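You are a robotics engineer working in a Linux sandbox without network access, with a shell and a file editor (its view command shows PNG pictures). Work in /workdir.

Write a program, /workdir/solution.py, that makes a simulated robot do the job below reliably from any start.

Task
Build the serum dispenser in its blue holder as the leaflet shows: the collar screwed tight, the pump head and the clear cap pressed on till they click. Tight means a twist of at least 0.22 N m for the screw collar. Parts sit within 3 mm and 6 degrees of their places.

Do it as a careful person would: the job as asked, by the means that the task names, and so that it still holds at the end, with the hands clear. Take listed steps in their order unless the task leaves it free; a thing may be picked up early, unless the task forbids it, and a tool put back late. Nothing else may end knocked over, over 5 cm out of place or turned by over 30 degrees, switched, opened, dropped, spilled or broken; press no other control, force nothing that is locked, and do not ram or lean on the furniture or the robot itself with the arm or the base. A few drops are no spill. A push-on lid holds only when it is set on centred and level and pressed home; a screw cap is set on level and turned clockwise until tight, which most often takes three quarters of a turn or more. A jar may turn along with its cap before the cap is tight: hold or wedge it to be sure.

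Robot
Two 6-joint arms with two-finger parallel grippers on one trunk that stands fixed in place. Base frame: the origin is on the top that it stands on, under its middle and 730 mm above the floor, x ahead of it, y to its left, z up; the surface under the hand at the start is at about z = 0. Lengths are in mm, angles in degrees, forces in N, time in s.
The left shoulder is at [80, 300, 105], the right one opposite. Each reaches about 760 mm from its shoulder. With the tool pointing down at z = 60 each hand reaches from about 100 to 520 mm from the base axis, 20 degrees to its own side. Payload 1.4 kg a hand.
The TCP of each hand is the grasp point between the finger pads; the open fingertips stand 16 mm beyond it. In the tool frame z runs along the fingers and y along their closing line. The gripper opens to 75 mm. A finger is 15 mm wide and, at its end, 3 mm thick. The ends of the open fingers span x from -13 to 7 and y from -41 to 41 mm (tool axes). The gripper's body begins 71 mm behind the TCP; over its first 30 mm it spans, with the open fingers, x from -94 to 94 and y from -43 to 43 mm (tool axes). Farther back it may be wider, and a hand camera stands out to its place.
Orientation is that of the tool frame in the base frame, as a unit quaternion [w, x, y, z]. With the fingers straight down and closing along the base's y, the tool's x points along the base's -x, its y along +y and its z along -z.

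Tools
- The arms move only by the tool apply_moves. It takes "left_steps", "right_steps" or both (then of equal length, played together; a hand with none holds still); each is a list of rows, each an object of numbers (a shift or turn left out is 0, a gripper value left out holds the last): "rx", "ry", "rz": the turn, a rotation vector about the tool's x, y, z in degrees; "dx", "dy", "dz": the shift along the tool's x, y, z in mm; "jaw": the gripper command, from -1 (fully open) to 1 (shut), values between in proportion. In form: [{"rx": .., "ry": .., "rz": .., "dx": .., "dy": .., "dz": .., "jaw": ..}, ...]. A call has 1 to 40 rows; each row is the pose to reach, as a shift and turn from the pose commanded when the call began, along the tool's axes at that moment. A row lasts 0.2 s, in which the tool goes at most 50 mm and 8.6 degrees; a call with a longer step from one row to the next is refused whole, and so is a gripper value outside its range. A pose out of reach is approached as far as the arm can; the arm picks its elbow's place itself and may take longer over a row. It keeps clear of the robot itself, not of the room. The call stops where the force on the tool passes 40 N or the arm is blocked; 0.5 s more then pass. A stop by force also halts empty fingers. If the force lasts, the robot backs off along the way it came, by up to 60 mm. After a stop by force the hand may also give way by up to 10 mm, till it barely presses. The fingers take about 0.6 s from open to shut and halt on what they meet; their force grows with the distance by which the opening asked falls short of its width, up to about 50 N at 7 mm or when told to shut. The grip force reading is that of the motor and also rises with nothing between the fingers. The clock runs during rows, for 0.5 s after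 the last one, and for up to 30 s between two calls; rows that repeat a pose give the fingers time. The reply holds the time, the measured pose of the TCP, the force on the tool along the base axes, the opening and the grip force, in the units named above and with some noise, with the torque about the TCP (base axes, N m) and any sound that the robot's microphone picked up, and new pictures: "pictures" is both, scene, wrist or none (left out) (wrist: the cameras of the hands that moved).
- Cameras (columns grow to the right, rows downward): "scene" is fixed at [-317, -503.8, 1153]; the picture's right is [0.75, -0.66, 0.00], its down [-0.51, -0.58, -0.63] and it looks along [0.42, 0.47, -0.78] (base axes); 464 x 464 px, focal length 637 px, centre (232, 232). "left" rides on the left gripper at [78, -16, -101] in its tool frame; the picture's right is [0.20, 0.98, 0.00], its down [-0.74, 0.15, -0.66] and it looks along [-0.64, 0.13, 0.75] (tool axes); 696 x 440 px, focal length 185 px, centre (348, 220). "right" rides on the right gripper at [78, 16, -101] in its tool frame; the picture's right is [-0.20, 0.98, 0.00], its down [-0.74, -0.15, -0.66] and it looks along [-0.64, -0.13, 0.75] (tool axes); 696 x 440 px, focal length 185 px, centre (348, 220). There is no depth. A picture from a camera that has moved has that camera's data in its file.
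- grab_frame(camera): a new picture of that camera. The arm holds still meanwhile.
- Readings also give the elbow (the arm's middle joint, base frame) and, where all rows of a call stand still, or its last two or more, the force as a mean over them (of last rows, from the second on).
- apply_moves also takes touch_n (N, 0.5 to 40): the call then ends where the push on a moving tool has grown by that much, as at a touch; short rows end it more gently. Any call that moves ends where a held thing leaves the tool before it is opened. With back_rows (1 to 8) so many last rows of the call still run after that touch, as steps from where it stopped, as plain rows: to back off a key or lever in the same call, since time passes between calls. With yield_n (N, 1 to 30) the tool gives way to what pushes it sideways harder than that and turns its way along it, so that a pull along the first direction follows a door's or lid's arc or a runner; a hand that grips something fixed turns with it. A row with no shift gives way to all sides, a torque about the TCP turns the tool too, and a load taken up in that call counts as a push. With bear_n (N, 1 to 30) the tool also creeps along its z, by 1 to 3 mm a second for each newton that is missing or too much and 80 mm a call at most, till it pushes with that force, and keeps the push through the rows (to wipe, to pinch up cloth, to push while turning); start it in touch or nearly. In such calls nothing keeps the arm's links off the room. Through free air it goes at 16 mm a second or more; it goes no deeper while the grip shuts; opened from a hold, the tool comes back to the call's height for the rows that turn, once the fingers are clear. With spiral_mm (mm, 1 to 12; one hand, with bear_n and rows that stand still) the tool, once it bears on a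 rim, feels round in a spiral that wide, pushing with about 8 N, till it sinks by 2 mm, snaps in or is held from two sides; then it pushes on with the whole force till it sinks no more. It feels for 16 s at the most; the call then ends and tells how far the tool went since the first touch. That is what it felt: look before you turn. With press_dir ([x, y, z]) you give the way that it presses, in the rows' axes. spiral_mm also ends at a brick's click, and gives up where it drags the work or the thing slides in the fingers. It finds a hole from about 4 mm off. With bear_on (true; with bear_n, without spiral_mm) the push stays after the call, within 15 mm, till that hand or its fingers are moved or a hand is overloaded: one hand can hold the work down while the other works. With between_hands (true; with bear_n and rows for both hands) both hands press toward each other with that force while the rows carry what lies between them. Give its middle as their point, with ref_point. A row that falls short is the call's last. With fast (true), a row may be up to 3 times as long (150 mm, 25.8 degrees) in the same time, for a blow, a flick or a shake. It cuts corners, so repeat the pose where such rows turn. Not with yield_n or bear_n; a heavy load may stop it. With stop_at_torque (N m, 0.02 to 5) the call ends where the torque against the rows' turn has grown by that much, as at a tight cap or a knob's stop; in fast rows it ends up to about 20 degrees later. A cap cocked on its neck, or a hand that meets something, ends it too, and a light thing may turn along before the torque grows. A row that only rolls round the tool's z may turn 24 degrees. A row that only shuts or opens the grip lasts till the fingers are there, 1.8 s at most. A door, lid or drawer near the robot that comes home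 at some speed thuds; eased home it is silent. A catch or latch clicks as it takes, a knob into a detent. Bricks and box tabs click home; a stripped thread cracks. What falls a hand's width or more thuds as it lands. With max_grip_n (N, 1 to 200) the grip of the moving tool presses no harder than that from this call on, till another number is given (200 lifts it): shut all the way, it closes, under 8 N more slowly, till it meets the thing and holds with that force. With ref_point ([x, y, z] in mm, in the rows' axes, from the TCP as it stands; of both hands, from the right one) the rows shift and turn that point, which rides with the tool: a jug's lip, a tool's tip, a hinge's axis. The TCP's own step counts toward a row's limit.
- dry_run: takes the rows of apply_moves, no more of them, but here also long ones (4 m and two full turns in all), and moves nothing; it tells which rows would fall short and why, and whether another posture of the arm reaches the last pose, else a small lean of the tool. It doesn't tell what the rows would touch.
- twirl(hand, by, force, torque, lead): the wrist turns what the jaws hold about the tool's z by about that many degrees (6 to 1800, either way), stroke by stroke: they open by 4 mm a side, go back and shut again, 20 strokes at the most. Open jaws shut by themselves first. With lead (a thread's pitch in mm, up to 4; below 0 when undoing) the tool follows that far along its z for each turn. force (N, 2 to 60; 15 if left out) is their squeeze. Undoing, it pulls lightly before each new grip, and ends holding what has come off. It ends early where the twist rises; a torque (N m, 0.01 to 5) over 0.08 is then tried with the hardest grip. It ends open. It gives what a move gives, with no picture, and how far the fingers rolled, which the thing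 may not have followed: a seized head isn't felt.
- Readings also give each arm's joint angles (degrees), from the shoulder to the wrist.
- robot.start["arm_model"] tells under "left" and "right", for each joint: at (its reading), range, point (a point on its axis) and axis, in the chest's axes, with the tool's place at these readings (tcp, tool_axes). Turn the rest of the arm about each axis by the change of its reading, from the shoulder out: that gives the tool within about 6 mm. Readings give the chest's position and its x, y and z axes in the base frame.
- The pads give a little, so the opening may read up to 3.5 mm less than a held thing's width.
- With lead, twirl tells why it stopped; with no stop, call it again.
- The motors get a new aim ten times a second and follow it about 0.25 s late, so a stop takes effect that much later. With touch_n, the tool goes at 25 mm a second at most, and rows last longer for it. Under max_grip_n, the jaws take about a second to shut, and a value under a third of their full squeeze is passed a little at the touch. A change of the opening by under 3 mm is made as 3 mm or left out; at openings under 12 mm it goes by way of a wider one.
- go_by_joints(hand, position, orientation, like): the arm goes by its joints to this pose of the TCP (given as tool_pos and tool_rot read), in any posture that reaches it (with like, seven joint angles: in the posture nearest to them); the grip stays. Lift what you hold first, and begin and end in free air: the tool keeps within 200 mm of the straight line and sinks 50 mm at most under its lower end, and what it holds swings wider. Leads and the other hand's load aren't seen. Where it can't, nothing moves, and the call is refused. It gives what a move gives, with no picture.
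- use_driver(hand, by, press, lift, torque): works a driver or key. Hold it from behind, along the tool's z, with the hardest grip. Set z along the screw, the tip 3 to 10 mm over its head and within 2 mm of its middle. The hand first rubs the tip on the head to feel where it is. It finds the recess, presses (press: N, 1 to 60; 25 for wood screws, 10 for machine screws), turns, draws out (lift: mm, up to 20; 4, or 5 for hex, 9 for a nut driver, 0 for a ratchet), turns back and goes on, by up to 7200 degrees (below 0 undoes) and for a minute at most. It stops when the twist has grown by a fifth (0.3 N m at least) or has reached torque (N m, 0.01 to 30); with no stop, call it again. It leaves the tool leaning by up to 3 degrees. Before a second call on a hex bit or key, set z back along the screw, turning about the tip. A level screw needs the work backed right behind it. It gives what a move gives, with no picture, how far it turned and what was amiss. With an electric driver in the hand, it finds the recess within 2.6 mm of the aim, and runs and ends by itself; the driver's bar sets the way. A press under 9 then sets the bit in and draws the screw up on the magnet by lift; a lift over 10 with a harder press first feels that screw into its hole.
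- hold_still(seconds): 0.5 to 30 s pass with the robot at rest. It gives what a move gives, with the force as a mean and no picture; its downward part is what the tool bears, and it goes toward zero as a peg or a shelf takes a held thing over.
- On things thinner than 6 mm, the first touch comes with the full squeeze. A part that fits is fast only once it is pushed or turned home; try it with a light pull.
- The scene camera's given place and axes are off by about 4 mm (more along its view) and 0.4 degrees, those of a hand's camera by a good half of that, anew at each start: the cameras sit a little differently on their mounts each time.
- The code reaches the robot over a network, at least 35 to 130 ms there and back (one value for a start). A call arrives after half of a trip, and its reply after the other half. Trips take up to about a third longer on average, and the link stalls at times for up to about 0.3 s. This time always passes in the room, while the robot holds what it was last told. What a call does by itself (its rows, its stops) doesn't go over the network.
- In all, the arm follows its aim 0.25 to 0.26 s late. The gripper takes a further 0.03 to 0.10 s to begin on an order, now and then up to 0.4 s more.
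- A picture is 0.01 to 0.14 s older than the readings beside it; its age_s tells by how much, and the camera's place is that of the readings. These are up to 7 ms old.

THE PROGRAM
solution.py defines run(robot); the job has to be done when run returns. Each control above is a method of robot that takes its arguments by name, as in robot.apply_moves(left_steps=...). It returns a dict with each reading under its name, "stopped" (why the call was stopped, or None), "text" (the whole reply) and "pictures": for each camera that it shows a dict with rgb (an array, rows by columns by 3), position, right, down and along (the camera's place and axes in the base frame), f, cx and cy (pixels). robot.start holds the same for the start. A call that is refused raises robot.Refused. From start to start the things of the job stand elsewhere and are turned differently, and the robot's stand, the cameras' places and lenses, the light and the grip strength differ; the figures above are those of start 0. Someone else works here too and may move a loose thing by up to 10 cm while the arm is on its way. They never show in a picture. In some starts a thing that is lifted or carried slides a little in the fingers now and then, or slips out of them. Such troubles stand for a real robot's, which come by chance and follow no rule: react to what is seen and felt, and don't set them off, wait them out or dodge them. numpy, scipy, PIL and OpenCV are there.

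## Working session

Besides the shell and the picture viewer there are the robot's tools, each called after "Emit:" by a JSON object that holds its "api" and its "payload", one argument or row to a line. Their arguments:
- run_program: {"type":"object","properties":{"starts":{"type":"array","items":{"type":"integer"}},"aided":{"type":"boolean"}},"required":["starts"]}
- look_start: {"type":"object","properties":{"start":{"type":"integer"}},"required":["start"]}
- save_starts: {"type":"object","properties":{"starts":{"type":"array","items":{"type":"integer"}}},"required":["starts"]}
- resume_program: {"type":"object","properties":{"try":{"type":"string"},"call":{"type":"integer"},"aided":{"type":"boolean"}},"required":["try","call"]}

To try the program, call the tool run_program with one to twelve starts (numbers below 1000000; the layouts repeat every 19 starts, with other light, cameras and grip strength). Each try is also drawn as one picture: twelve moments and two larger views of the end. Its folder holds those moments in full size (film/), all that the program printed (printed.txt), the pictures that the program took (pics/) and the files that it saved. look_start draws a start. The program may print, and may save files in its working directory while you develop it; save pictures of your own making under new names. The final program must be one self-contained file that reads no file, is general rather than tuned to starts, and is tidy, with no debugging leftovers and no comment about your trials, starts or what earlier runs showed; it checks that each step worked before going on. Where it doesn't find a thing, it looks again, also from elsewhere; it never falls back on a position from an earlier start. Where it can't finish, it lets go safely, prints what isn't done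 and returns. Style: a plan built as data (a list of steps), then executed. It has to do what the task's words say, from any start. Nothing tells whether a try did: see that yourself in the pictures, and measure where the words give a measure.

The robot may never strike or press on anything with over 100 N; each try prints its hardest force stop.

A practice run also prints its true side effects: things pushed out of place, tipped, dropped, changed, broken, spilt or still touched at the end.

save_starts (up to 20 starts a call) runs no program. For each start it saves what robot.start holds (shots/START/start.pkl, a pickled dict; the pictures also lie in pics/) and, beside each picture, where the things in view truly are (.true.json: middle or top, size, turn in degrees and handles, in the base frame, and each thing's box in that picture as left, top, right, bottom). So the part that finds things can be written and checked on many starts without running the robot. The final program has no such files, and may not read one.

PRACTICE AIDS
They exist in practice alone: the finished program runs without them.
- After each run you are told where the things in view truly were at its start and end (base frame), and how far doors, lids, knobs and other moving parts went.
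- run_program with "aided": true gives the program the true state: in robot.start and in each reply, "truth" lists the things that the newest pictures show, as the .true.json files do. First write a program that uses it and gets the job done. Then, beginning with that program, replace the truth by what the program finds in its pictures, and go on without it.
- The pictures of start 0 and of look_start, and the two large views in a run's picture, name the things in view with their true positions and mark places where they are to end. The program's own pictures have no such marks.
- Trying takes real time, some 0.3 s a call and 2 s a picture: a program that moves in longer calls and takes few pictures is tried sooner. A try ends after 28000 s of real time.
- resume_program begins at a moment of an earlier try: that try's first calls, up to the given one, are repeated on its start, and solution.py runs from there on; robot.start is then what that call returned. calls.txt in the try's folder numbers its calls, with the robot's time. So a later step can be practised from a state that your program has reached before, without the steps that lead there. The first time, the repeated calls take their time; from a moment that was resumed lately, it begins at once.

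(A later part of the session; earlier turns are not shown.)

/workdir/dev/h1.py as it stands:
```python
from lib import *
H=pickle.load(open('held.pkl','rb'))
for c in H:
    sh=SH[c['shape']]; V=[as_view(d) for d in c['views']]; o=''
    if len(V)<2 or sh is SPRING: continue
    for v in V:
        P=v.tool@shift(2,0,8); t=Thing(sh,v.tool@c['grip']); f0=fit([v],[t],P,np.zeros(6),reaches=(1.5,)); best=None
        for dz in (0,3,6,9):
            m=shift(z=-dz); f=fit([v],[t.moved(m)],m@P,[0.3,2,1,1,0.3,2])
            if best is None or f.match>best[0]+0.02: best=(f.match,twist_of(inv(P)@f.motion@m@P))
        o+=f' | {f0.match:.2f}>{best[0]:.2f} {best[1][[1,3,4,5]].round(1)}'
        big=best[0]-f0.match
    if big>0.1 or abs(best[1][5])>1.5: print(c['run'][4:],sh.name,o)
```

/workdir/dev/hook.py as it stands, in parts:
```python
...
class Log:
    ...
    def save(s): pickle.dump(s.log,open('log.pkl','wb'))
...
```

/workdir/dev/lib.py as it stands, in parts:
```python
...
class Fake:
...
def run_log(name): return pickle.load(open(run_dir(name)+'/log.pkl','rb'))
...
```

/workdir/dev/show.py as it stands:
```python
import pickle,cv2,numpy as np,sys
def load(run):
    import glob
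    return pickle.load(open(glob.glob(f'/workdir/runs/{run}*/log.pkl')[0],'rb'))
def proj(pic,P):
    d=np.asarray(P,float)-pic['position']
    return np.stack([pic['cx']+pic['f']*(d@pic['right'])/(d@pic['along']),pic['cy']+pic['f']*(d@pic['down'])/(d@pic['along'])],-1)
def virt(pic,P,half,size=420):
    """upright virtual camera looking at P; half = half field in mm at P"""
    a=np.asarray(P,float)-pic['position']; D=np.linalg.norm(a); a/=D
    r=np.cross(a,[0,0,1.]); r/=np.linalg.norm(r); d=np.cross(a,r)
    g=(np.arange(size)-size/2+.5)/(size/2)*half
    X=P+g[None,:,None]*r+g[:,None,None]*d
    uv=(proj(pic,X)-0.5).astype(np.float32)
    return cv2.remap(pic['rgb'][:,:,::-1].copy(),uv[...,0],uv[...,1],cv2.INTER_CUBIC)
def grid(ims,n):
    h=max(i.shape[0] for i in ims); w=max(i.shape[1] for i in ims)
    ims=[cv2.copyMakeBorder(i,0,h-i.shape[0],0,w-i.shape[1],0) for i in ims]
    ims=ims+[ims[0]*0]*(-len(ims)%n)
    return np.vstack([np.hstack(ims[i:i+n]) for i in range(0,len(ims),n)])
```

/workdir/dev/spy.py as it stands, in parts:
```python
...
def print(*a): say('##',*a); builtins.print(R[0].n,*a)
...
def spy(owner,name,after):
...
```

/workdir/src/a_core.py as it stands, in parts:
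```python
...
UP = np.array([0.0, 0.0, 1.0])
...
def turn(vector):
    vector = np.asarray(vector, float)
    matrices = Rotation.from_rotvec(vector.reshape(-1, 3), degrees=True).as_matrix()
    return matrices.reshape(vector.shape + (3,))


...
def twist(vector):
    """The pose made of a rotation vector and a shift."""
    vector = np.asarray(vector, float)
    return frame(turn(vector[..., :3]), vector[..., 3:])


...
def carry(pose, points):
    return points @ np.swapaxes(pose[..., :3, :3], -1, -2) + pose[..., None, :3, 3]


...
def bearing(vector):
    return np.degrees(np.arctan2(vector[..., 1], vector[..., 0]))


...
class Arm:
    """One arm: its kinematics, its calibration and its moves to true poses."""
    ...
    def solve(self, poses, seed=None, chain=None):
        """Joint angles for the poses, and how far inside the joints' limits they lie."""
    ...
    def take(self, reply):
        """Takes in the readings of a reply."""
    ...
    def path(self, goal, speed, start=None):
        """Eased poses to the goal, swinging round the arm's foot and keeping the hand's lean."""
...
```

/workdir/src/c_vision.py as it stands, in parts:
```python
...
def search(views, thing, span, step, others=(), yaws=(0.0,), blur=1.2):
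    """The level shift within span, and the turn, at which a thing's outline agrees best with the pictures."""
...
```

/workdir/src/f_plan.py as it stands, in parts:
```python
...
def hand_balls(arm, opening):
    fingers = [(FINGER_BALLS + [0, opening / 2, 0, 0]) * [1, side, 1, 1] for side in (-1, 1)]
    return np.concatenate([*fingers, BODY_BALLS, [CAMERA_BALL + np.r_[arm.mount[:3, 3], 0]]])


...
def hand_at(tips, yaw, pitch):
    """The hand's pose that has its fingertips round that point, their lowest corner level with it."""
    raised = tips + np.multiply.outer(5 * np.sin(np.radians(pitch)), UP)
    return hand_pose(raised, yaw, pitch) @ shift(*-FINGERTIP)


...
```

```bash
cd /workdir/dev && cat > r2.py <<'EOF'
from lib import *
L=run_log('030_start6'); arm=Arm(Fake(L[0][2]),'left')
print(arm.limits, arm.zero); print(arm.pivots, arm.axes, arm.tool_at_zero)
for z in (20,60,130):
  print('tips z',z)
  for p in (-50,-40,-30,-20,-10,0,15,30,45,60):
    o=f'p{p:4d} '
    for yaw in (0,30,60,90,120,150,180):
        R=np.arange(100,620,10.)
        P=hand_at(arm.foot+np.c_[R,0*R,z+0*R],yaw,p); ok=arm.solve(P)[1]>3
        o+=f' | y{yaw}: '+(f'{R[ok].min():.0f}-{R[ok].max():.0f}' if ok.any() else '  ---  ')
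    print(o)
B=hand_balls(arm,40)
for p in range(-60,75,5):
    P=hand_at(np.zeros(3),0,p); m=carry(P,B[:,:3]); lo=m[:,2]-B[:,3]
    print(p,'finger',lo[:24].min().round(0),'body',lo[24:].min().round(0))
EOF
python3 r2.py
```

```text
[[-148.  173.]
 [ -88.  118.]
 [   2.  175.]
 [ -88.   88.]
 [   2.  178.]
 [-118.  118.]] [ 0.35 25.83 74.52 81.53 89.83  0.39]
[[ 59.9 300.1  64.1]
 [ 79.9 300.  105. ]
 [194.9 299.2 342.7]
 [446.7 297.7 357.7]
 [483.8 297.5 282.4]
 [443.1 297.6 248.4]] [[ 0.    0.   -1.  ]
 [ 0.01  1.    0.  ]
 [ 0.01  1.    0.  ]
 [ 0.01  1.    0.  ]
 [ 1.   -0.01 -0.03]
 [ 0.03  0.    1.  ]] [[ -1.    -0.    -0.03 394.8 ]
 [ -0.     1.    -0.   297.2 ]
 [  0.03  -0.    -1.   118.9 ]
 [  0.     0.     0.     1.  ]]
tips z 20
p -50  | y0: 100-140 | y30: 100-160 | y60: 100-230 | y90: 100-430 | y120: 100-600 | y150: 100-230 | y180:   ---  
p -40  | y0: 100-190 | y30: 100-210 | y60: 100-290 | y90: 100-460 | y120: 100-590 | y150: 100-220 | y180:   ---  
p -30  | y0: 100-250 | y30: 100-270 | y60: 100-350 | y90: 100-470 | y120: 100-580 | y150: 100-190 | y180:   ---  
p -20  | y0: 100-320 | y30: 100-340 | y60: 100-390 | y90: 100-480 | y120: 100-560 | y150: 100-160 | y180:   ---  
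p -10  | y0: 100-380 | y30: 100-400 | y60: 100-430 | y90: 100-490 | y120: 100-540 | y150: 100-120 | y180:   ---  
p   0  | y0: 100-450 | y30: 100-450 | y60: 100-470 | y90: 100-490 | y120: 100-470 | y150:   ---   | y180:   ---  
p  15  | y0: 100-520 | y30: 100-520 | y60: 100-510 | y90: 100-490 | y120:   ---   | y150:   ---   | y180:   ---  
p  30  | y0: 100-590 | y30: 100-580 | y60: 100-540 | y90: 130-480 | y120:   ---   | y150:   ---   | y180:   ---  
p  45  | y0: 140-610 | y30: 110-610 | y60: 130-570 | y90: 300-450 | y120:   ---   | y150:   ---   | y180:   ---  
p  60  | y0: 260-610 | y30: 140-610 | y60: 200-610 | y90:   ---   | y120:   ---   | y150:   ---   | y180:   ---  
tips z 60
p -50  | y0:   ---   | y30:   ---   | y60: 100-140 | y90: 100-390 | y120: 100-590 | y150: 100-230 | y180:   ---  
p -40  | y0: 100-110 | y30: 100-130 | y60: 100-220 | y90: 100-430 | y120: 100-580 | y150: 100-220 | y180:   ---  
p -30  | y0: 100-180 | y30: 100-210 | y60: 100-300 | y90: 100-440 | y120: 100-570 | y150: 120-190 | y180:   ---  
p -20  | y0: 100-260 | y30: 100-280 | y60: 100-350 | y90: 100-450 | y120: 100-550 | y150: 120-160 | y180:   ---  
p -10  | y0: 100-340 | y30: 100-360 | y60: 100-400 | y90: 100-460 | y120: 100-520 | y150: 110-120 | y180:   ---  
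p   0  | y0: 100-420 | y30: 100-420 | y60: 100-440 | y90: 100-460 | y120: 100-470 | y150:   ---   | y180:   ---  
p  15  | y0: 100-500 | y30: 100-500 | y60: 100-490 | y90: 100-460 | y120:   ---   | y150:   ---   | y180:   ---  
p  30  | y0: 100-580 | y30: 100-560 | y60: 100-530 | y90: 130-440 | y120:   ---   | y150:   ---   | y180:   ---  
p  45  | y0: 110-610 | y30: 120-610 | y60: 130-560 | y90: 300-390 | y120:   ---   | y150:   ---   | y180:   ---  
p  60  | y0: 190-610 | y30: 150-610 | y60: 200-590 | y90:   ---   | y120:   ---   | y150:   ---   | y180:   ---  
tips z 130
p -50  | y0:   ---   | y30:   ---   | y60:   ---   | y90:   ---   | y120: 180-560 | y150: 180-230 | y180:   ---  
p -40  | y0:   ---   | y30:   ---   | y60:   ---   | y90:   ---   | y120: 170-550 | y150: 170-220 | y180:   ---  
p -30  | y0:   ---   | y30:   ---   | y60:   ---   | y90: 220-320 | y120: 170-530 | y150: 160-190 | y180:   ---  
p -20  | y0:   ---   | y30:   ---   | y60:   ---   | y90: 190-350 | y120: 160-500 | y150: 160-160 | y180:   ---  
p -10  | y0:   ---   | y30:   ---   | y60: 200-250 | y90: 170-360 | y120: 170-450 | y150:   ---   | y180:   ---  
p   0  | y0: 130-320 | y30: 130-320 | y60: 150-340 | y90: 170-360 | y120: 190-390 | y150:   ---   | y180:   ---  
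p  15  | y0: 100-460 | y30: 100-450 | y60: 130-420 | y90: 190-350 | y120:   ---   | y150:   ---   | y180:   ---  
p  30  | y0: 100-540 | y30: 110-530 | y60: 150-480 | y90:   ---   | y120:   ---   | y150:   ---   | y180:   ---  
p  45  | y0: 100-610 | y30: 140-590 | y60: 180-520 | y90:   ---   | y120:   ---   | y150:   ---   | y180:   ---  
p  60  | y0: 140-610 | y30: 160-610 | y60: 220-560 | y90:   ---   | y120:   ---   | y150:   ---   | y180:   ---  
-60 finger -37.0 body -52.0
-55 finger -30.0 body -41.0
-50 finger -23.0 body -30.0
-45 finger -15.0 body -19.0
-40 finger -8.0 body -8.0
-35 finger -4.0 body 3.0
-30 finger -2.0 body 14.0
-25 finger -2.0 body 25.0
-20 finger -1.0 body 35.0
-15 finger -0.0 body 45.0
-10 finger 0.0 body 55.0
-5 finger 1.0 body 64.0
0 finger 1.0 body 72.0
5 finger 1.0 body 73.0
10 finger 2.0 body 73.0
15 finger 2.0 body 73.0
20 finger 2.0 body 64.0
25 finger 3.0 body 54.0
30 finger 3.0 body 43.0
35 finger 3.0 body 31.0
40 finger 3.0 body 19.0
45 finger 3.0 body 7.0
50 finger 3.0 body -5.0
55 finger 3.0 body -18.0
60 finger 3.0 body -31.0
65 finger 3.0 body -43.0
70 finger 2.0 body -56.0
```

```bash
cd /workdir && grep -n "insert" runs/029_start5/spy.txt | cut -c1-200 | head -20; python3 - <<'EOF'
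import json,glob
import pickle
L=pickle.load(open('/workdir/runs/030_start6/log.pkl','rb'))
for k in (75,):
    for t in L[k][2]['truth']: print(t)
EOF
```

```text
60: 173 ===== 3 press the pump insert into the cartridge
62: 178       TRUE pump insert [ 80. -92.  17.  63.] (was [127. -20.  23.   0.] )
63: 178 glance pump insert None m0.02/114 tone -0.03 tip z 78.4 w 22.9
64: 211 hunt FAILED the pump insert was not found
65: 211 ## the pump insert was not found; trying again
66: 235 hunt FAILED the pump insert was not found
67: 235 ## the pump insert was not found; trying again
68: 259 hunt FAILED the pump insert was not found
69: 259 ## the pump insert was not found; trying again
70: 270 hunt pump insert [ 70.4 -96.3   0. ] was None
72: 275 glance pump insert None m0.41/111 tone 0.60 tip z 76.5 w 22.7
73: 301 hunt FAILED the pump insert was not found
74: 301 ## the pump insert was not found; trying again
75: 324 hunt FAILED the pump insert was not found
76: 324 ## the pump insert was not found; trying again
77: 324 ## STOPPED press the pump insert into the cartridge the pump insert could not be put in
{'name': 'square outer case', 'centre': [345.0, 34.0, 20.0], 'size': [40.0, 40.0, 82.0], 'yaw': -98.0, 'tilt': 90, 'foot_top_z': [0.0, 40.0]}
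{'name': 'serum cartridge', 'centre': [73.0, 152.0, 44.0], 'size': [30.0, 30.0, 88.0], 'yaw': -86.0, 'tilt': 0, 'foot_top_z': [0.0, 88.0]}
{'name': 'pump insert', 'centre': [97.0, 35.0, 23.0], 'size': [29.0, 29.0, 46.0], 'yaw': -124.0, 'tilt': 0, 'foot_top_z': [0.0, 46.0]}
{'name': 'return spring', 'centre': [260.0, -50.0, 6.0], 'size': [12.0, 12.0, 12.0], 'yaw': 67.0, 'tilt': 0, 'foot_top_z': [0.0, 12.0]}
{'name': 'screw collar', 'centre': [199.0, -46.0, 15.0], 'size': [42.0, 42.0, 31.0], 'yaw': 129.0, 'tilt': 0, 'foot_top_z': [0.0, 31.0]}
{'name': 'pump head', 'centre': [302.0, -95.0, 13.0], 'size': [22.0, 22.0, 25.0], 'yaw': -4.0, 'tilt': 0, 'foot_top_z': [0.0, 25.0]}
{'name': 'clear cap', 'centre': [198.0, 133.0, 21.0], 'size': [40.0, 40.0, 42.0], 'yaw': -86.0, 'tilt': 0, 'foot_top_z': [0.0, 42.0]}
{'name': 'pump stand', 'centre': [230.0, 240.0, 7.0], 'size': [44.0, 44.0, 14.0], 'yaw': -90.0, 'tilt': 0, 'foot_top_z': [0.0, 14.0]}
{'name': 'serum dispenser leaflet', 'centre': [514.0, 65.0, 133.0], 'size': [420.0, 193.0, 265.0], 'yaw': -96.0, 'tilt': 0, 'foot_top_z': [0.0, 265.0]}
{'name': 'black hose plug', 'centre': [243.0, -235.0, 7.0], 'size': [15.0, 15.0, 45.0], 'yaw': 180.0, 'tilt': 90, 'foot_top_z': [-1.0, 16.0]}
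{'name': 'yellow hose plug', 'centre': [289.0, -235.0, 7.0], 'size': [15.0, 15.0, 45.0], 'yaw': 180.0, 'tilt': 90, 'foot_top_z': [-1.0, 16.0]}
{'name': 'white hose plug', 'centre': [197.0, -235.0, 7.0], 'size': [15.0, 15.0, 45.0], 'yaw': 180.0, 'tilt': 90, 'foot_top_z': [-1.0, 16.0]}
{'name': 'red hose plug', 'centre': [151.0, -235.0, 7.0], 'size': [15.0, 15.0, 45.0], 'yaw': 180.0, 'tilt': 90, 'foot_top_z': [-1.0, 16.0]}
```

```bash
cd /workdir && cat > dev/lu.py <<'EOF'
import re,glob,sys,numpy as np
for f in sorted(sum((glob.glob(f'/workdir/runs/{r}_*/spy.txt') for r in sys.argv[1:]),[])):
    o=''; seq=[]
    for l in open(f):
        if '=====' in l: step=l.split()[2]; seq=[]
        m=re.search(r'foot \[(.*?)\]',l)
        if m: seq.append([float(x) for x in m[1].split()])
        if seq and (' feed ' in l or ' spiral ' in l):
            s=re.search(r'side \[(.*?)\]',l); sd=np.hypot(*map(float,s[1].split())) if s else -1
            o+=f' {step}:n{len(seq)} {np.hypot(*seq[-1][:2]):.1f}/{sd:.1f}'; seq=[]
        if ' spiral ' in l: o+=' SP'
    print(f.split('/')[-2][4:].ljust(8),o)
EOF
python3 dev/lu.py 029 030; cd dev; OMP_NUM_THREADS=1 python3 h1.py
```

```text
start1    1:n4 0.1/1.3 2:n4 0.2/0.4 3:n2 0.1/1.2 4:n3 0.3/0.7 6:n7 0.7/1.2 7:n6 0.3/1.4 8:n7 0.0/1.9
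start11   1:n3 0.1/0.8 2:n3 0.3/0.9 3:n2 0.1/0.8 4:n3 0.1/0.7 6:n6 0.2/0.7
start2    1:n6 0.7/0.2 2:n6 0.6/0.9 3:n6 0.3/0.3 4:n5 0.3/0.4 6:n8 0.2/0.3 7:n7 0.4/0.9 8:n3 0.1/3.0
start4    1:n6 1.6/1.1 2:n2 0.1/0.4 3:n2 0.4/3.5 4:n2 0.2/0.8 6:n4 0.1/0.7 7:n2 0.4/1.7
start5    1:n6 0.6/1.0 2:n4 0.2/1.2
start7    1:n6 0.3/0.6 2:n3 0.3/0.6 3:n6 0.4/1.6 4:n4 0.2/0.9 6:n2 0.4/0.6 7:n3 0.1/2.9 8:n7 1.3/3.4
start10   1:n6 0.2/0.2 2:n6 0.7/0.7 3:n2 0.3/1.3 4:n3 0.3/0.8 6:n8 0.2/0.4 7:n8 0.9/2.6 8:n7 0.2/1.5
start12   1:n5 0.2/0.8 2:n4 0.2/0.4 3:n6 0.7/1.5 4:n7 1.3/1.0 6:n6 0.1/0.5 7:n12 0.3/5.9 8:n6 0.3/3.5
start13   1:n5 0.4/0.7 2:n4 0.2/0.2 3:n2 0.3/0.5 4:n5 0.3/0.6 6:n6 0.2/0.6 7:n5 0.3/1.5 8:n5 0.2/1.6
start14   1:n6 1.9/-1.0 SP 2:n3 0.1/2.2 3:n6 0.7/0.7 4:n4 0.1/0.8 6:n5 0.3/0.9 7:n5 0.3/1.7 8:n9 0.1/0.8
start15  
start16   1:n6 1.0/1.0 SP 2:n6 1.3/0.6 3:n5 0.2/1.2 4:n3 0.2/0.5 6:n5 0.3/0.6 7:n3 0.2/1.2 8:n5 0.2/0.6
start17   1:n6 0.3/1.3 2:n6 0.3/0.7 3:n5 0.1/0.5 4:n4 0.4/0.5 6:n5 0.3/0.8 7:n7 0.2/0.4 8:n8 0.7/2.0
start18   1:n6 0.6/0.8 2:n6 1.4/0.1 3:n2 0.3/0.4 4:n7 0.4/0.3 6:n6 0.3/0.2 7:n6 0.4/1.3 8:n4 0.3/0.5
start3    1:n2 0.1/1.0 2:n2 0.1/0.9 3:n6 0.4/0.6 4:n8 0.4/0.5 6:n5 0.2/0.5 7:n7 0.5/1.1 8:n7 0.4/1.7
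start6   
start8    1:n1 0.3/0.7 2:n6 0.9/0.3 3:n6 0.3/0.7 4:n7 0.7/0.4 6:n6 0.5/1.0 7:n6 0.7/1.0 8:n2 0.1/0.2
start9    1:n6 0.5/1.0 2:n5 0.1/0.6 3:n3 0.2/1.3 4:n5 0.4/0.8 6:n8 0.5/1.2 7:n5 0.1/1.6 8:n8 0.7/1.4
start1 case  | 0.71>0.72 [-0.   0.1 -0.  -0.2] | 0.58>0.70 [-0.2  0.6 -0.2 -0.6] | 0.56>0.70 [-0.2  0.7 -0.2 -0.6]
start1 pump head  | 0.81>0.93 [ 1.8 -1.  -0.1  1.5] | 0.77>0.90 [ 0.8  0.3  0.1 -0.8] | 0.78>0.88 [ 0.6  0.2  0.1 -0.8]
start1 cap  | 0.72>0.86 [ 0.7  0.3  0.  -0.9] | 0.72>0.80 [-0.8  0.5 -0.2 -0.4] | 0.70>0.81 [-1.   0.4 -0.2 -0.3]
start11 case  | 0.79>0.85 [ 0.3  0.4 -0.2 -0.6] | 0.74>0.86 [ 0.4  0.3 -0.2 -0.5] | 0.76>0.90 [ 0.4  0.4 -0.3 -0.6]
start11 cartridge  | 0.76>0.87 [ 0.1 -0.3  0.2  0.5] | 0.80>0.92 [ 0.3 -0.4  0.1  0.7] | 0.76>0.91 [ 0.3 -0.3  0.1  0.6]
start2 case  | 0.69>0.77 [ 0.1  0.3  0.2 -0.4] | 0.60>0.72 [ 0.2  0.4  0.2 -0.4] | 0.60>0.73 [ 0.1  0.5  0.2 -0.5]
start2 cartridge  | 0.71>0.88 [ 0.  -0.3  0.3  0.4] | 0.69>0.92 [ 0.3 -0.3  0.4  0.5] | 0.72>0.94 [ 0.3 -0.3  0.4  0.6]
start2 pump insert  | 0.60>0.60 [-0.7  0.2 -0.  -0. ] | 0.53>0.63 [ 0.   1.1 -0.1 -1.8] | 0.56>0.66 [ 0.2  1.  -0.1 -1.6]
start2 collar  | 0.81>0.91 [ 0.1  0.7  0.1 -1. ] | 0.78>0.91 [ 0.4  0.7  0.2 -1.2] | 0.80>0.90 [ 0.4  0.6  0.1 -1.1]
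start4 case  | 0.63>0.63 [ 0.2 -0.   0.   0. ] | 0.42>0.56 [ 0.6  0.6 -0.3 -0.7] | 0.45>0.62 [ 0.6  0.6 -0.4 -0.6]
start4 cartridge  | 0.79>0.83 [-0.   0.2 -0.1 -0.3] | 0.69>0.84 [ 0.7  0.   0.1 -0.2] | 0.67>0.87 [ 0.7  0.1  0.  -0.2]
start5 case  | 0.77>0.78 [-0.   0.3 -0.2 -0.6] | 0.63>0.79 [-0.1  0.7 -0.3 -0.9] | 0.66>0.79 [-0.1  0.7 -0.3 -0.9]
start7 case  | 0.73>0.77 [-0.1  0.5 -0.2 -1. ] | 0.51>0.69 [-0.1  1.  -0.4 -1.6] | 0.55>0.72 [-0.2  1.  -0.3 -1.6]
start7 cartridge  | 0.82>0.86 [-0.   0.2  0.1 -0.5] | 0.75>0.88 [ 0.4  0.2  0.  -0.4] | 0.81>0.92 [ 0.5  0.2  0.  -0.3]
start7 pump head  | 0.53>0.90 [ 1.2  1.3 -0.3 -2.7] | 0.64>0.77 [ 0.6  0.9 -0.2 -1.8] | 0.62>0.76 [ 0.8  0.9 -0.2 -1.7]
start7 cap  | 0.66>0.88 [ 0.9  0.4 -0.1 -1.5] | 0.44>0.66 [-0.6  0.7  0.1 -1.5] | 0.34>0.49 [-0.6  0.5  0.1 -1.4]
start10 case  | 0.62>0.64 [-0.2  0.7 -0.2 -1.1] | 0.63>0.74 [ 0.3  0.5 -0.5 -0.8] | 0.62>0.77 [ 0.3  0.5 -0.5 -0.8]
start10 cartridge  | 0.74>0.82 [ 0.2 -0.8  0.1  1.3] | 0.85>0.88 [ 0.3 -0.1  0.1  0.3] | 0.75>0.87 [0.5 0.  0.1 0.2]
start10 collar  | 0.49>0.74 [-1.2  1.1 -0.4 -1.9] | 0.43>0.71 [ 0.   0.9 -0.4 -2. ] | 0.36>0.73 [ 0.3  0.9 -0.4 -2. ]
start12 case  | 0.63>0.63 [-0.   0.1 -0.  -0.3] | 0.63>0.77 [-0.   0.5 -0.2 -0.5] | 0.65>0.79 [-0.1  0.6 -0.2 -0.6]
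start12 cartridge  | 0.71>0.83 [ 0.2 -0.2  0.1  0.2] | 0.55>0.93 [-0.2  0.6  0.1  0.2] | 0.51>0.93 [-0.2  0.5  0.1  0.2]
start12 collar  | 0.82>0.83 [ 0.   0.3  0.  -0.5] | 0.82>0.91 [ 0.2  0.4 -0.  -0.8] | 0.37>0.91 [ 0.3 -0.7 -0.  -0.5]
start13 case  | 0.73>0.74 [-0.1  0.2 -0.  -0.4] | 0.60>0.74 [ 0.1  0.6 -0.3 -0.8] | 0.60>0.74 [ 0.1  0.6 -0.3 -0.8]
start13 cap  | 0.65>0.76 [ 0.1 -0.6  0.2  0.5] | 0.50>0.70 [ 0.2 -0.7 -0.1  0.2] | 0.58>0.71 [ 0.8  0.5  0.  -1.1]
start14 cartridge  | 0.62>0.67 [ 0.1  0.3 -0.  -0.7] | 0.51>0.73 [-1.   1.  -0.  -0.3] | 0.49>0.70 [-1.1  1.2 -0.  -0.8]
start14 pump insert  | 0.77>0.82 [-0.4  0.7 -0.1 -1.3] | 0.70>0.75 [-0.   0.8 -0.1 -1.6] | 0.71>0.77 [-0.1  0.8 -0.  -1.6]
start14 pump head  | 0.82>0.87 [-0.7  0.5  0.1 -1. ] | 0.73>0.82 [-1.3  0.5  0.1 -1.2] | 0.73>0.83 [-1.2  0.2  0.  -0.8]
start14 cap  | 0.64>0.74 [-0.3  0.8 -0.1 -2. ] | 0.58>0.83 [ 0.6  0.5 -0.  -1.7] | 0.58>0.78 [-1.2  0.9 -0.1 -1.7]
start16 case  | 0.77>0.79 [ 0.1  0.1 -0.  -0.3] | 0.38>0.80 [-1.2  1.3 -0.2  4.5] | 0.37>0.82 [-1.2  1.2 -0.1  4.7]
start16 cap  | 0.72>0.81 [-0.   0.5 -0.  -1. ] | 0.61>0.73 [ 0.1  1.  -0.  -1.5] | 0.62>0.72 [-0.2  0.8 -0.1 -1.3]
start17 case  | 0.69>0.80 [ 0.2  0.6 -0.2 -1.1] | 0.57>0.82 [-0.3  1.2 -0.4 -1.7] | 0.58>0.80 [-0.3  1.2 -0.4 -1.7]
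start17 pump insert  | 0.76>0.81 [-2.1  0.4 -0.1  1. ] | 0.65>0.75 [ 2.2  0.2  0.4 -1.7] | 0.66>0.75 [ 1.5  0.5  0.4 -1.5]
start17 pump head  | 0.80>0.84 [ 1.3 -0.   0.  -0.2] | 0.73>0.83 [ 1.  -0.1  0.  -0.3] | 0.77>0.87 [ 1.1 -0.   0.  -0.3]
start18 case  | 0.82>0.82 [ 0.1  0.3 -0.1 -0.4] | 0.29>0.84 [-1.6  0.9 -0.1  3.9] | 0.25>0.83 [-1.6  0.9 -0.1  3.8]
start18 cartridge  | 0.71>0.90 [-0.1  0.7  0.1 -0.8] | 0.72>0.90 [ 0.   0.5 -0.  -0.5] | 0.73>0.90 [ 0.1  0.6 -0.  -0.7]
start18 pump insert  | 0.78>0.82 [-1.8  0.5  0.1 -0.2] | 0.63>0.75 [-0.2  0.4 -0.3 -0.1] | 0.61>0.72 [-0.1  0.3 -0.3 -0. ]
start3 case  | 0.72>0.80 [-0.2  0.4 -0.2 -0.6] | 0.36>0.76 [-1.   0.1  0.1  4.6] | 0.37>0.75 [-1.   0.2  0.   4.6]
start3 cartridge  | 0.77>0.85 [ 0.2 -0.4  0.1  0.6] | 0.76>0.84 [ 0.5 -0.3  0.2  0.4] | 0.71>0.85 [ 0.7 -0.3  0.2  0.5]
start3 pump insert  | 0.79>0.81 [-0.   0.6 -0.1 -1.2] | 0.75>0.80 [ 0.1  0.7 -0.1 -1.6] | 0.73>0.79 [ 0.1  0.7 -0.1 -1.6]
start3 cap  | 0.68>0.73 [-0.5  0.5 -0.1 -0.9] | 0.64>0.76 [-0.2  0.1 -0.2 -0.6] | 0.58>0.76 [-0.8  0.2 -0.3 -0.6]
start8 cartridge  | 0.84>0.86 [ 0.3 -0.1 -0.   0.1] | 0.72>0.89 [ 0.3  0.4 -0.  -0.7] | 0.68>0.86 [ 0.4  0.4  0.  -0.7]
start9 case  | 0.76>0.77 [ 0.3 -0.2  0.   0.3] | 0.53>0.62 [ 0.2  0.4  0.1 -0.4] | 0.58>0.69 [ 0.1  0.5  0.2 -0.5]
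```

```bash
cd /workdir && sed -n '/===== 7/,$p' runs/030_start12/spy.txt | cut -c1-230
```

```text
 398 ===== 7 press the pump head on till it clicks
 398 plan right [22.5 23.1 52.4]
 403 glance pump head [ 1.2 -0.4] m0.91/68 tone 0.57 tip z 66.8 w 38.7
 405 glance pump head [ 0.2 -0.3] m0.92/64 tone 0.62 tip z 40.0 w 38.7
 407 glance pump head [0.5 0.1] m0.82/61 tone 0.45 tip z 19.8 w 38.7
 411   settle [ 0.4 -1.6 -6.3] -> [-0.4  0.   0.4] 4
 414 gripped [-0.4  0.6] m0.79/36 in tool [ 3.   0.9 19.7] w 20.5 50.1
 420       TRUE pump head [299.   0. 154.   0.] (was [ 469. -203.   13.    0.] ) est [288.6  -3.  153.3]
 420   held [-0.   1.2  0.1  0.2  0.1 -1.2] m0.87/35 w 20.5
 420   stack drift [ 0.7 -0.5  0. ] case [-2.5  0.4  0.6] m0.95/174 m0.79/233 | foot [ -1.8  -1.  141.7] tilt 0.9
 422   held [-0.   0.7  0.2 -0.   0.  -0. ] m0.79/35 w 20.5
 422   stack drift [ 0.6 -0.2 -0.1] case [-2.2  0.4  0.6] m0.95/174 m0.79/232 | foot [ -0.8  -0.3 140.8] tilt 1.4
 425   held [-0.   1.7  0.1 -0.3 -0.   0.2] m0.78/36 w 20.5
 425   stack drift [ 0.6 -0.2  0.1] case [-2.3  0.3  0.7] m0.95/172 m0.77/228 | foot [ -0.5  -0.6 140.4] tilt 1.4
 428       TRUE pump head [300.   0. 153.   4.] (was [300.   0. 153.   2.] ) est [289.3  -3.  153.3]
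 428   held [-0.   3.3  0.2 -0.6 -0.   0.4] m0.82/35 w 20.5
 428   stack drift [ 0.6 -0.3 -0. ] case [-2.3  0.4  0.7] m0.94/167 m0.78/230 | foot [ -0.5  -0.8 140.5] tilt 2.9
 431       TRUE pump head [299.  -1. 153.   7.] (was [300.   0. 153.   4.] ) est [288.5  -4.  152.6]
 431   held [-0.   1.3  0.2 -0.4  0.   0.5] m0.86/35 w 20.5
 431   stack drift [ 0.6 -0.2 -0. ] case [-2.   0.4  0.7] m0.95/158 m0.77/226 | foot [ -0.9  -1.6 139.8] tilt 1.1
 433       TRUE pump head [301.   1. 155.   8.] (was [299.  -1. 153.   7.] ) est [290.2  -1.8 154.2]
 433   held [-0.   0.5  0.3 -0.1 -0.1  0.2] m0.90/35 w 20.5
 433   stack drift [ 0.5 -0.4 -0. ] case [-2.4  0.4  0.8] m0.96/152 m0.77/235 | foot [  0.6   0.6 141.6] tilt 1.3
 436       TRUE pump head [300.  -1. 154.   9.] (was [301.   1. 155.   8.] ) est [290.3  -3.5 153.7]
 436   held [ 0.   0.1 -0.2  0.1 -0.1 -0.2] m0.87/35 w 20.5
 436   stack drift [ 1.1 -0.4 -0.1] case [-2.1  0.4  0.7] m0.96/144 m0.80/235 | foot [  0.3  -1.2 141.5] tilt 0.4
 438       TRUE pump head [299.  -1. 152.   9.] (was [300.  -1. 154.   9.] ) est [289.2  -3.  151.9]
 438   held [-0.  -0.1  0.  -0.   0.   0. ] m0.84/35 w 20.5
 438   stack drift [ 0.6 -0.2 -0.1] case [-2.3  0.4  0.7] m0.96/149 m0.80/229 | foot [ -0.2  -0.7 139.5] tilt 0.5
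 440       TRUE pump head [300.   1. 152.   9.] (was [299.  -1. 152.   9.] ) est [289.4  -1.6 151.7]
 440   held [ 0.   0.  -0.2  0.  -0.  -0.1] m0.83/35 w 20.5
 440   stack drift [ 0.3 -0.   0. ] case [-2.2  0.4  0.8] m0.96/145 m0.78/229 | foot [  0.1   0.4 139.2] tilt 0.5
 442   held [-0.   0.   0.1 -0.1  0.   0.2] m0.81/35 w 20.5
 442   stack drift [ 0.7 -0.2 -0.1] case [-1.9  0.4  0.7] m0.97/147 m0.80/229 | foot [ -0.2   0.5 139. ] tilt 0.4
 444   held [ 0.   0.1 -0.2  0.2 -0.  -0.2] m0.85/35 w 20.5
 444   stack drift [ 0.4 -0.2 -0.1] case [-1.9  0.4  0.7] m0.96/145 m0.78/232 | foot [  0.3   0.7 140.1] tilt 0.5
 446   held [ 0.  -0.1 -0.1 -0.   0.   0. ] m0.83/35 w 20.5
 446   stack drift [ 0.6 -0.  -0.1] case [-1.9  0.4  0.8] m0.96/147 m0.80/230 | foot [ -0.3  -0.1 139.7] tilt 0.6
 464 feed [22.8 28. ] 136.0@0/1 130.7@1/0 128.6@0/1 124.5@1/2 124.2@1/5 124.2@4/8 124.1@6/9 124.2@9/11 123.8@11/12 123.6@14/15 123.2@16/16 121.1@18/18 117.8@20/20 117.8@20/21 117.8@22/21 117.8@23/23 117.5@24/24 113.8@25/24 | side 
 468       TRUE pump head [296.  -4. 135.  40.] (was [299.   0. 152.   9.] )
 468   stack drift [-0.   0.3 -0.3] case [-0.3  0.4  0.4] m0.96/145 m0.68/237 | foot  
 468 measure pump head 125.9 m0.51/60 m0.44/60 m0.53/60
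 468 plan right [15.  52.4]
 472   settle [ 1.5  1.3 -2.7] -> [0.2 0.3 0.2] 2
 476 feed [15.4 30. ] 154.3@0/1 148.5@0/2 146.1@0/1 142.0@1/2 | side [1.6 1.3] w 9.3
 480       TRUE pump head [295.  -5. 135.  43.] (was [296.  -4. 135.  40.] )
 480   stack drift [-0.3 -0.2  0. ] case [-1.   0.4  0.4] m0.92/174 m0.58/251 | foot  
 480 measure pump head 118.0 m0.47/67 m0.31/67 m0.29/67
 480 time 1227 robot 853.3
 480 ===== 8 press the cap on till it clicks
 480 plan left [ 15.  -33.1 -52.9]
 487 glance cap [0.6 0.7] m0.67/126 tone 0.31 tip z 78.7 w 58.9
 489 glance cap [0.1 0.9] m0.61/126 tone 0.38 tip z 56.2 w 58.9
 491 glance cap [-0.3 -1.4] m0.70/126 tone 0.32 tip z 26.0 w 58.9
 493   settle [-2.2 -1.  -6.3] -> [-0.   0.   0.5] 2
 496 gripped [0.6 0.7] m0.72/87 in tool [ 1.   1.1 18.7] w 39.4 32.7
 503       TRUE clear cap [300.   2. 169.   0.] (was [356. 117.  21.   0.] ) est [289.2  -1.4 168.1]
 503   held [ 0.2  0.1 -0.2 -0.4 -0.4 -0. ] m0.65/88 w 39.4
 503   stack drift [0.4 0.5 0.2] case [-0.4  0.3  0.5] m0.87/173 m0.68/188 | foot [ -0.5   0.1 147.1] tilt 0.6
 506       TRUE pump head [297.  -2. 136.  28.] (was [295.  -5. 135.  43.] ) est [288.4  -1.7 142.1]
 506       TRUE clear cap [298.   1. 143.   0.] (was [300.   2. 169.   0.] ) est [288.4  -1.7 142.1]
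 506   held [-0.  -0.3  0.1 -0.3 -0.1  0.3] m0.68/88 w 39.4
 506   stack drift [ 1.4  1.3 -0. ] case [-0.9  0.4  0.6] m0.88/171 m0.70/127 | foot [ -2.   -1.4 121. ] tilt 0.4
 508       TRUE square outer case [299.   0.  51.   0.] (was [301.   0.  51.   0.] ) est [289.3  -1.3 142.7]
 508       TRUE return spring [299.   0. 120.   0.] (was [302.   1. 120.   0.] ) est [289.3  -1.3 142.7]
 508       TRUE screw collar [299.   0.  97.   0.] (was [301.   0.  97.   0.] ) est [289.3  -1.3 142.7]
 508       TRUE pump head [300.   1. 138.  11.] (was [297.  -2. 136.  28.] ) est [289.3  -1.3 142.7]
 508       TRUE clear cap [301.   3. 144.   0.] (was [298.   1. 143.   0.] ) est [289.3  -1.3 142.7]
 508   held [-0.  -0.2 -0.1 -0.3  0.1  0.3] m0.68/88 w 39.4
 508   stack drift [-0.4  0.1  0.1] case [-1.3 -0.3 -0.5] m0.86/172 m0.64/130 | foot [  1.7   1.8 121.4] tilt 0.4
 510   held [ 0.   0.1 -0.1  0.  -0.  -0. ] m0.70/88 w 39.4
 510   stack drift [ 0.9  0.8 -0.1] case [-0.2 -0.5 -0.6] m0.87/170 m0.63/130 | foot [  0.7   1.  121.5] tilt 0.2
 512   held [ 0.  -0.3 -0.   0.1  0.   0. ] m0.67/88 w 39.4
 512   stack drift [0.8 0.9 0.1] case [-0.8 -0.5 -0.3] m0.87/170 m0.67/130 | foot [  1.1  -0.  121.4] tilt 0.5
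 514   held [ 0.   0.1  0.   0.1 -0.  -0.1] m0.69/88 w 39.4
 514   stack drift [ 1.2  1.3 -0. ] case [-1.  -0.7 -0.2] m0.88/170 m0.68/130 | foot [ -0.   -0.3 121.3] tilt 0.3
 528 feed [17.7 28. ] 113.1@0/0 111.8@0/3 111.9@2/6 111.7@4/8 111.7@7/9 111.8@9/9 112.0@12/13 111.4@15/18 110.6@17/18 108.0@19/21 106.3@20/21 106.2@22/23 105.3@23/25 102.2@24/25 | side [-3.4 -1. ] w 39.4
 532       TRUE pump head [300.   1. 135.   3.] (was [300.   1. 138.  11.] )
 532       TRUE clear cap [299.   0. 129.   0.] (was [299.   1. 143.   0.] )
 532   stack drift [-1.3 -0.8 -0. ] case [-1.1 -0.6  0.2] m0.88/172 m0.54/239 | foot  
 532 measure cap 107.9 m0.67/126 m0.65/126 m0.46/126
 532 plan left [ 15. -53.]
 538   settle [ 1.  -0.8 -1.1] -> [ 0.3 -0.5 -0.2] 4
 546 HEARD snap
 546 feed [ 9.9 30. ] 151.3@0/1 150.7@0/6 150.7@2/3 150.8@5/7 151.0@7/12 150.8@10/9 151.0@12/15 150.0@15/15 snap | side [ 0.3 -0.9] w 24.3
 550       TRUE pump head [300.   1. 134.   0.] (was [300.   1. 135.   3.] )
 550   stack drift [-0.3  0.2  0.2] case [-2.1 -0.5  0.6] m0.87/173 m0.58/241 | foot  
 550 measure cap 106.9 m0.67/126 m0.60/126 m0.47/126
 550 time 1377 robot 960.5
 550 ===== 9 take the hands clear
 553 time 1383 robot 969.4
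```

```bash
cd /workdir/dev && cat > n1.py <<'EOF'
from lib import *
import os
rows=[]
for d in sorted(glob.glob('/workdir/runs/030_*')):
    run=os.path.basename(d); L=run_log(run); rb=Fake(L[0][2]); arms={s:Arm(rb,s) for s in('left','right')}
    for k,(n,kw,r) in enumerate(L):
        if n!='apply_moves': continue
        s='left' if 'left_steps' in kw else 'right'; a=arms[s]; st=kw[s+'_steps']; q0=a.q.copy(); p0=a.read.copy()
        T=twist([[x[c] for c in('rx','ry','rz','dx','dy','dz')] for x in st]); a.take(r)
        nud=len(st)==9 and np.allclose(T[-1],T[-2]) and np.linalg.norm(T[0,:3,3]-T[1,:3,3])>4 and np.linalg.norm(T[0,:3,3]-T[2,:3,3])<2
        if nud:
            cmd=(p0@T[-1])[:3,3]-p0[:3,3]; got=a.read[:3,3]-p0[:3,3]
            Rr=turn(-bearing(p0[:3,3]-a.foot)*UP)
            qc=a.solve(p0@T[-1],q0,a.chain)[0]-q0
            rows.append((int(run.split('start')[1]),k,getattr(a,'lastnud',-9),*(Rr@cmd),*(Rr@got),*qc,*(a.q-q0),p0[2,3]))
            a.lastnud=k
        else: a.lastnud=-9
np.save('nud.npy',np.array(rows))
EOF
python3 n1.py; python3 - <<'EOF'
import numpy as np
np.set_printoptions(precision=2,suppress=True,linewidth=200)
N=np.load('/workdir/dev/nud.npy'); print(N.shape)
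M=N[N[:,2]>0]
print('repeat nudges',len(M)); e=M[:,6:9]-M[:,3:6]; print('rms err radial,tang,z',np.sqrt((e**2).mean(0)),'rms cmd',np.sqrt((M[:,3:6]**2).mean(0)))
eq=M[:,15:21]-M[:,9:15]; print('joint err',np.sqrt((eq**2).mean(0)),'cmd',np.sqrt((M[:,9:15]**2).mean(0)))
for r in N[N[:,0]==14][:26]: print(int(r[1]),int(r[2]),r[3:6],r[6:9],r[9:15],r[15:21],r[-1])
EOF
```

```text
(784, 22)
repeat nudges 542
rms err radial,tang,z [0.59 0.41 1.08] rms cmd [0.8  0.74 1.87]
joint err [0.08 0.14 0.25 0.23 0.06 0.11] cmd [0.12 0.22 0.49 0.45 0.02 0.12]
59 -9 [-0.01 -0.   -0.01] [-1.13  0.31 -2.9 ] [0. 0. 0. 0. 0. 0.] [ 0.13  0.26  0.34 -0.16  0.22  0.23] 74.3
60 59 [ 0.57 -1.06 -2.06] [ 1.08 -0.89 -2.2 ] [-0.17  0.2   0.21 -0.4  -0.02 -0.17] [-0.12  0.21  0.21 -0.54  0.03 -0.12] 71.4
61 60 [-0.41 -0.51  0.11] [-1.04 -0.61 -0.7 ] [-0.08 -0.09  0.1  -0.   -0.01 -0.08] [-0.07 -0.06  0.26 -0.05  0.06 -0.07] 69.2
62 61 [ 0.32 -0.17  0.51] [ 0.69 -1.1   1.  ] [-0.03  0.05 -0.19  0.14 -0.   -0.03] [-0.2  -0.02 -0.21  0.08 -0.09 -0.2 ] 68.5
63 62 [-0.19  0.6  -3.16] [-0.36  1.23 -2.3 ] [ 0.09  0.07  0.63 -0.7   0.01  0.09] [ 0.23  0.15  0.34 -0.34  0.09  0.22] 69.5
75 -9 [ 0. -0.  0.] [ 0.34 -0.11  0.4 ] [0. 0. 0. 0. 0. 0.] [-0.04 -0.17  0.15 -0.21 -0.08 -0.11] 113.5
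93 -9 [-0.  0. -0.] [-0.62  1.63 -2.5 ] [0. 0. 0. 0. 0. 0.] [ 0.26  0.3   0.2  -0.13  0.03  0.3 ] 74.3
94 93 [ 1.32 -0.61 -1.97] [ 2.05 -1.12 -1.3 ] [-0.1   0.36 -0.03 -0.33 -0.01 -0.1 ] [-0.19  0.49 -0.36 -0.13 -0.02 -0.08] 71.8
95 94 [-0.58 -0.18 -0.53] [-0.59 -0.43 -1.3 ] [-0.03 -0.11  0.27 -0.16 -0.   -0.03] [-0.06 -0.08  0.41 -0.33 -0.01 -0.16] 70.5
96 95 [-0.16  0.04 -2.36] [-0.75  0.34 -1.8 ] [ 0.01  0.05  0.47 -0.52  0.    0.01] [ 0.05 -0.1   0.54 -0.45  0.01  0.05] 69.2
103 -9 [-0.  0.  0.] [ 0.69 -0.21  0.  ] [0. 0. 0. 0. 0. 0.] [-0.01 -0.09  0.12 -0.25  0.02 -0.17] 112.3
105 103 [-0.16  2.62  1.35] [-0.26  3.15  0.7 ] [ 0.37 -0.01 -0.3   0.26  0.03  0.37] [ 0.45  0.08 -0.28  0.28  0.02  0.29] 112.3
108 -9 [ 0. -0.  0.] [-0.88 -0.97  0.4 ] [0. 0. 0. 0. 0. 0.] [-0.11 -0.36  0.45 -0.18 -0.   -0.35] 110.7
110 108 [0.65 0.37 1.52] [ 0.91 -0.16  2.5 ] [ 0.05  0.19 -0.63  0.43  0.    0.05] [-0.02  0.03 -0.62  0.37  0.03 -0.01] 111.1
112 110 [-0.06  0.36 -0.69] [0.45 0.24 0.4 ] [ 0.05 -0.03  0.2  -0.17  0.    0.05] [ 0.04 -0.01 -0.08 -0.03  0.01 -0.04] 113.6
114 112 [-0.35  0.35 -0.88] [-1.67  0.31 -2.8 ] [ 0.05 -0.1   0.36 -0.26  0.01  0.05] [ 0.03 -0.1   0.79 -0.36 -0.03  0.11] 114.0
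116 114 [0.87 0.33 0.97] [1.65 0.19 2.5 ] [ 0.04  0.24 -0.57  0.33  0.    0.04] [ 0.03  0.22 -0.91  0.46  0.03  0.03] 111.2
133 -9 [ 0. -0. -0.] [-0.72  0.67 -0.5 ] [0. 0. 0. 0. 0. 0.] [ 0.09 -0.21  0.46 -0.24  0.03  0.08] 98.1
134 133 [ 1.76 -0.52  0.07] [ 1.6  -0.19  1.9 ] [-0.07  0.49 -0.8   0.31 -0.02 -0.06] [-0.03  0.29 -0.87  0.41 -0.05 -0.09] 97.6
135 134 [ 0.12 -0.4  -1.47] [ 1.37 -0.39 -0.5 ] [-0.05  0.    0.33 -0.33 -0.02 -0.05] [-0.06  0.18 -0.16 -0.18 -0.05 -0.06] 99.5
136 135 [-0.73 -0.27 -0.81] [-2.05 -0.55 -3.  ] [-0.03 -0.22  0.54 -0.31 -0.01 -0.03] [-0.08 -0.33  1.17 -0.59 -0.07 -0.17] 99.0
137 136 [ 0.85 -0.21 -1.33] [1.26 0.11 0.3 ] [-0.03  0.21 -0.03 -0.18 -0.01 -0.03] [ 0.03  0.06 -0.13 -0.18  0.04  0.02] 96.0
146 -9 [ 0. -0.  0.] [ 0.91 -0.16  1.7 ] [0. 0. 0. 0. 0. 0.] [-0.01 -0.03 -0.34 -0.    0.05  0.09] 188.7
148 146 [-0.95 -0.74  1.73] [-1.27 -0.66  0.2 ] [-0.11 -0.09 -0.29  0.38 -0.03 -0.11] [-0.11 -0.34  0.43 -0.1  -0.02  0.  ] 190.4
150 148 [ 0.48 -0.09  0.91] [ 0.72 -0.71  0.8 ] [-0.01  0.22 -0.53  0.31 -0.   -0.01] [-0.11  0.27 -0.58  0.31 -0.03 -0.1 ] 190.6
182 -9 [ 0.01 -0.01 -0.01] [ 0.87  0.19 -1.2 ] [0. 0. 0. 0. 0. 0.] [ 0.02  0.47 -0.42  0.21  0.02  0.17] 141.6
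```

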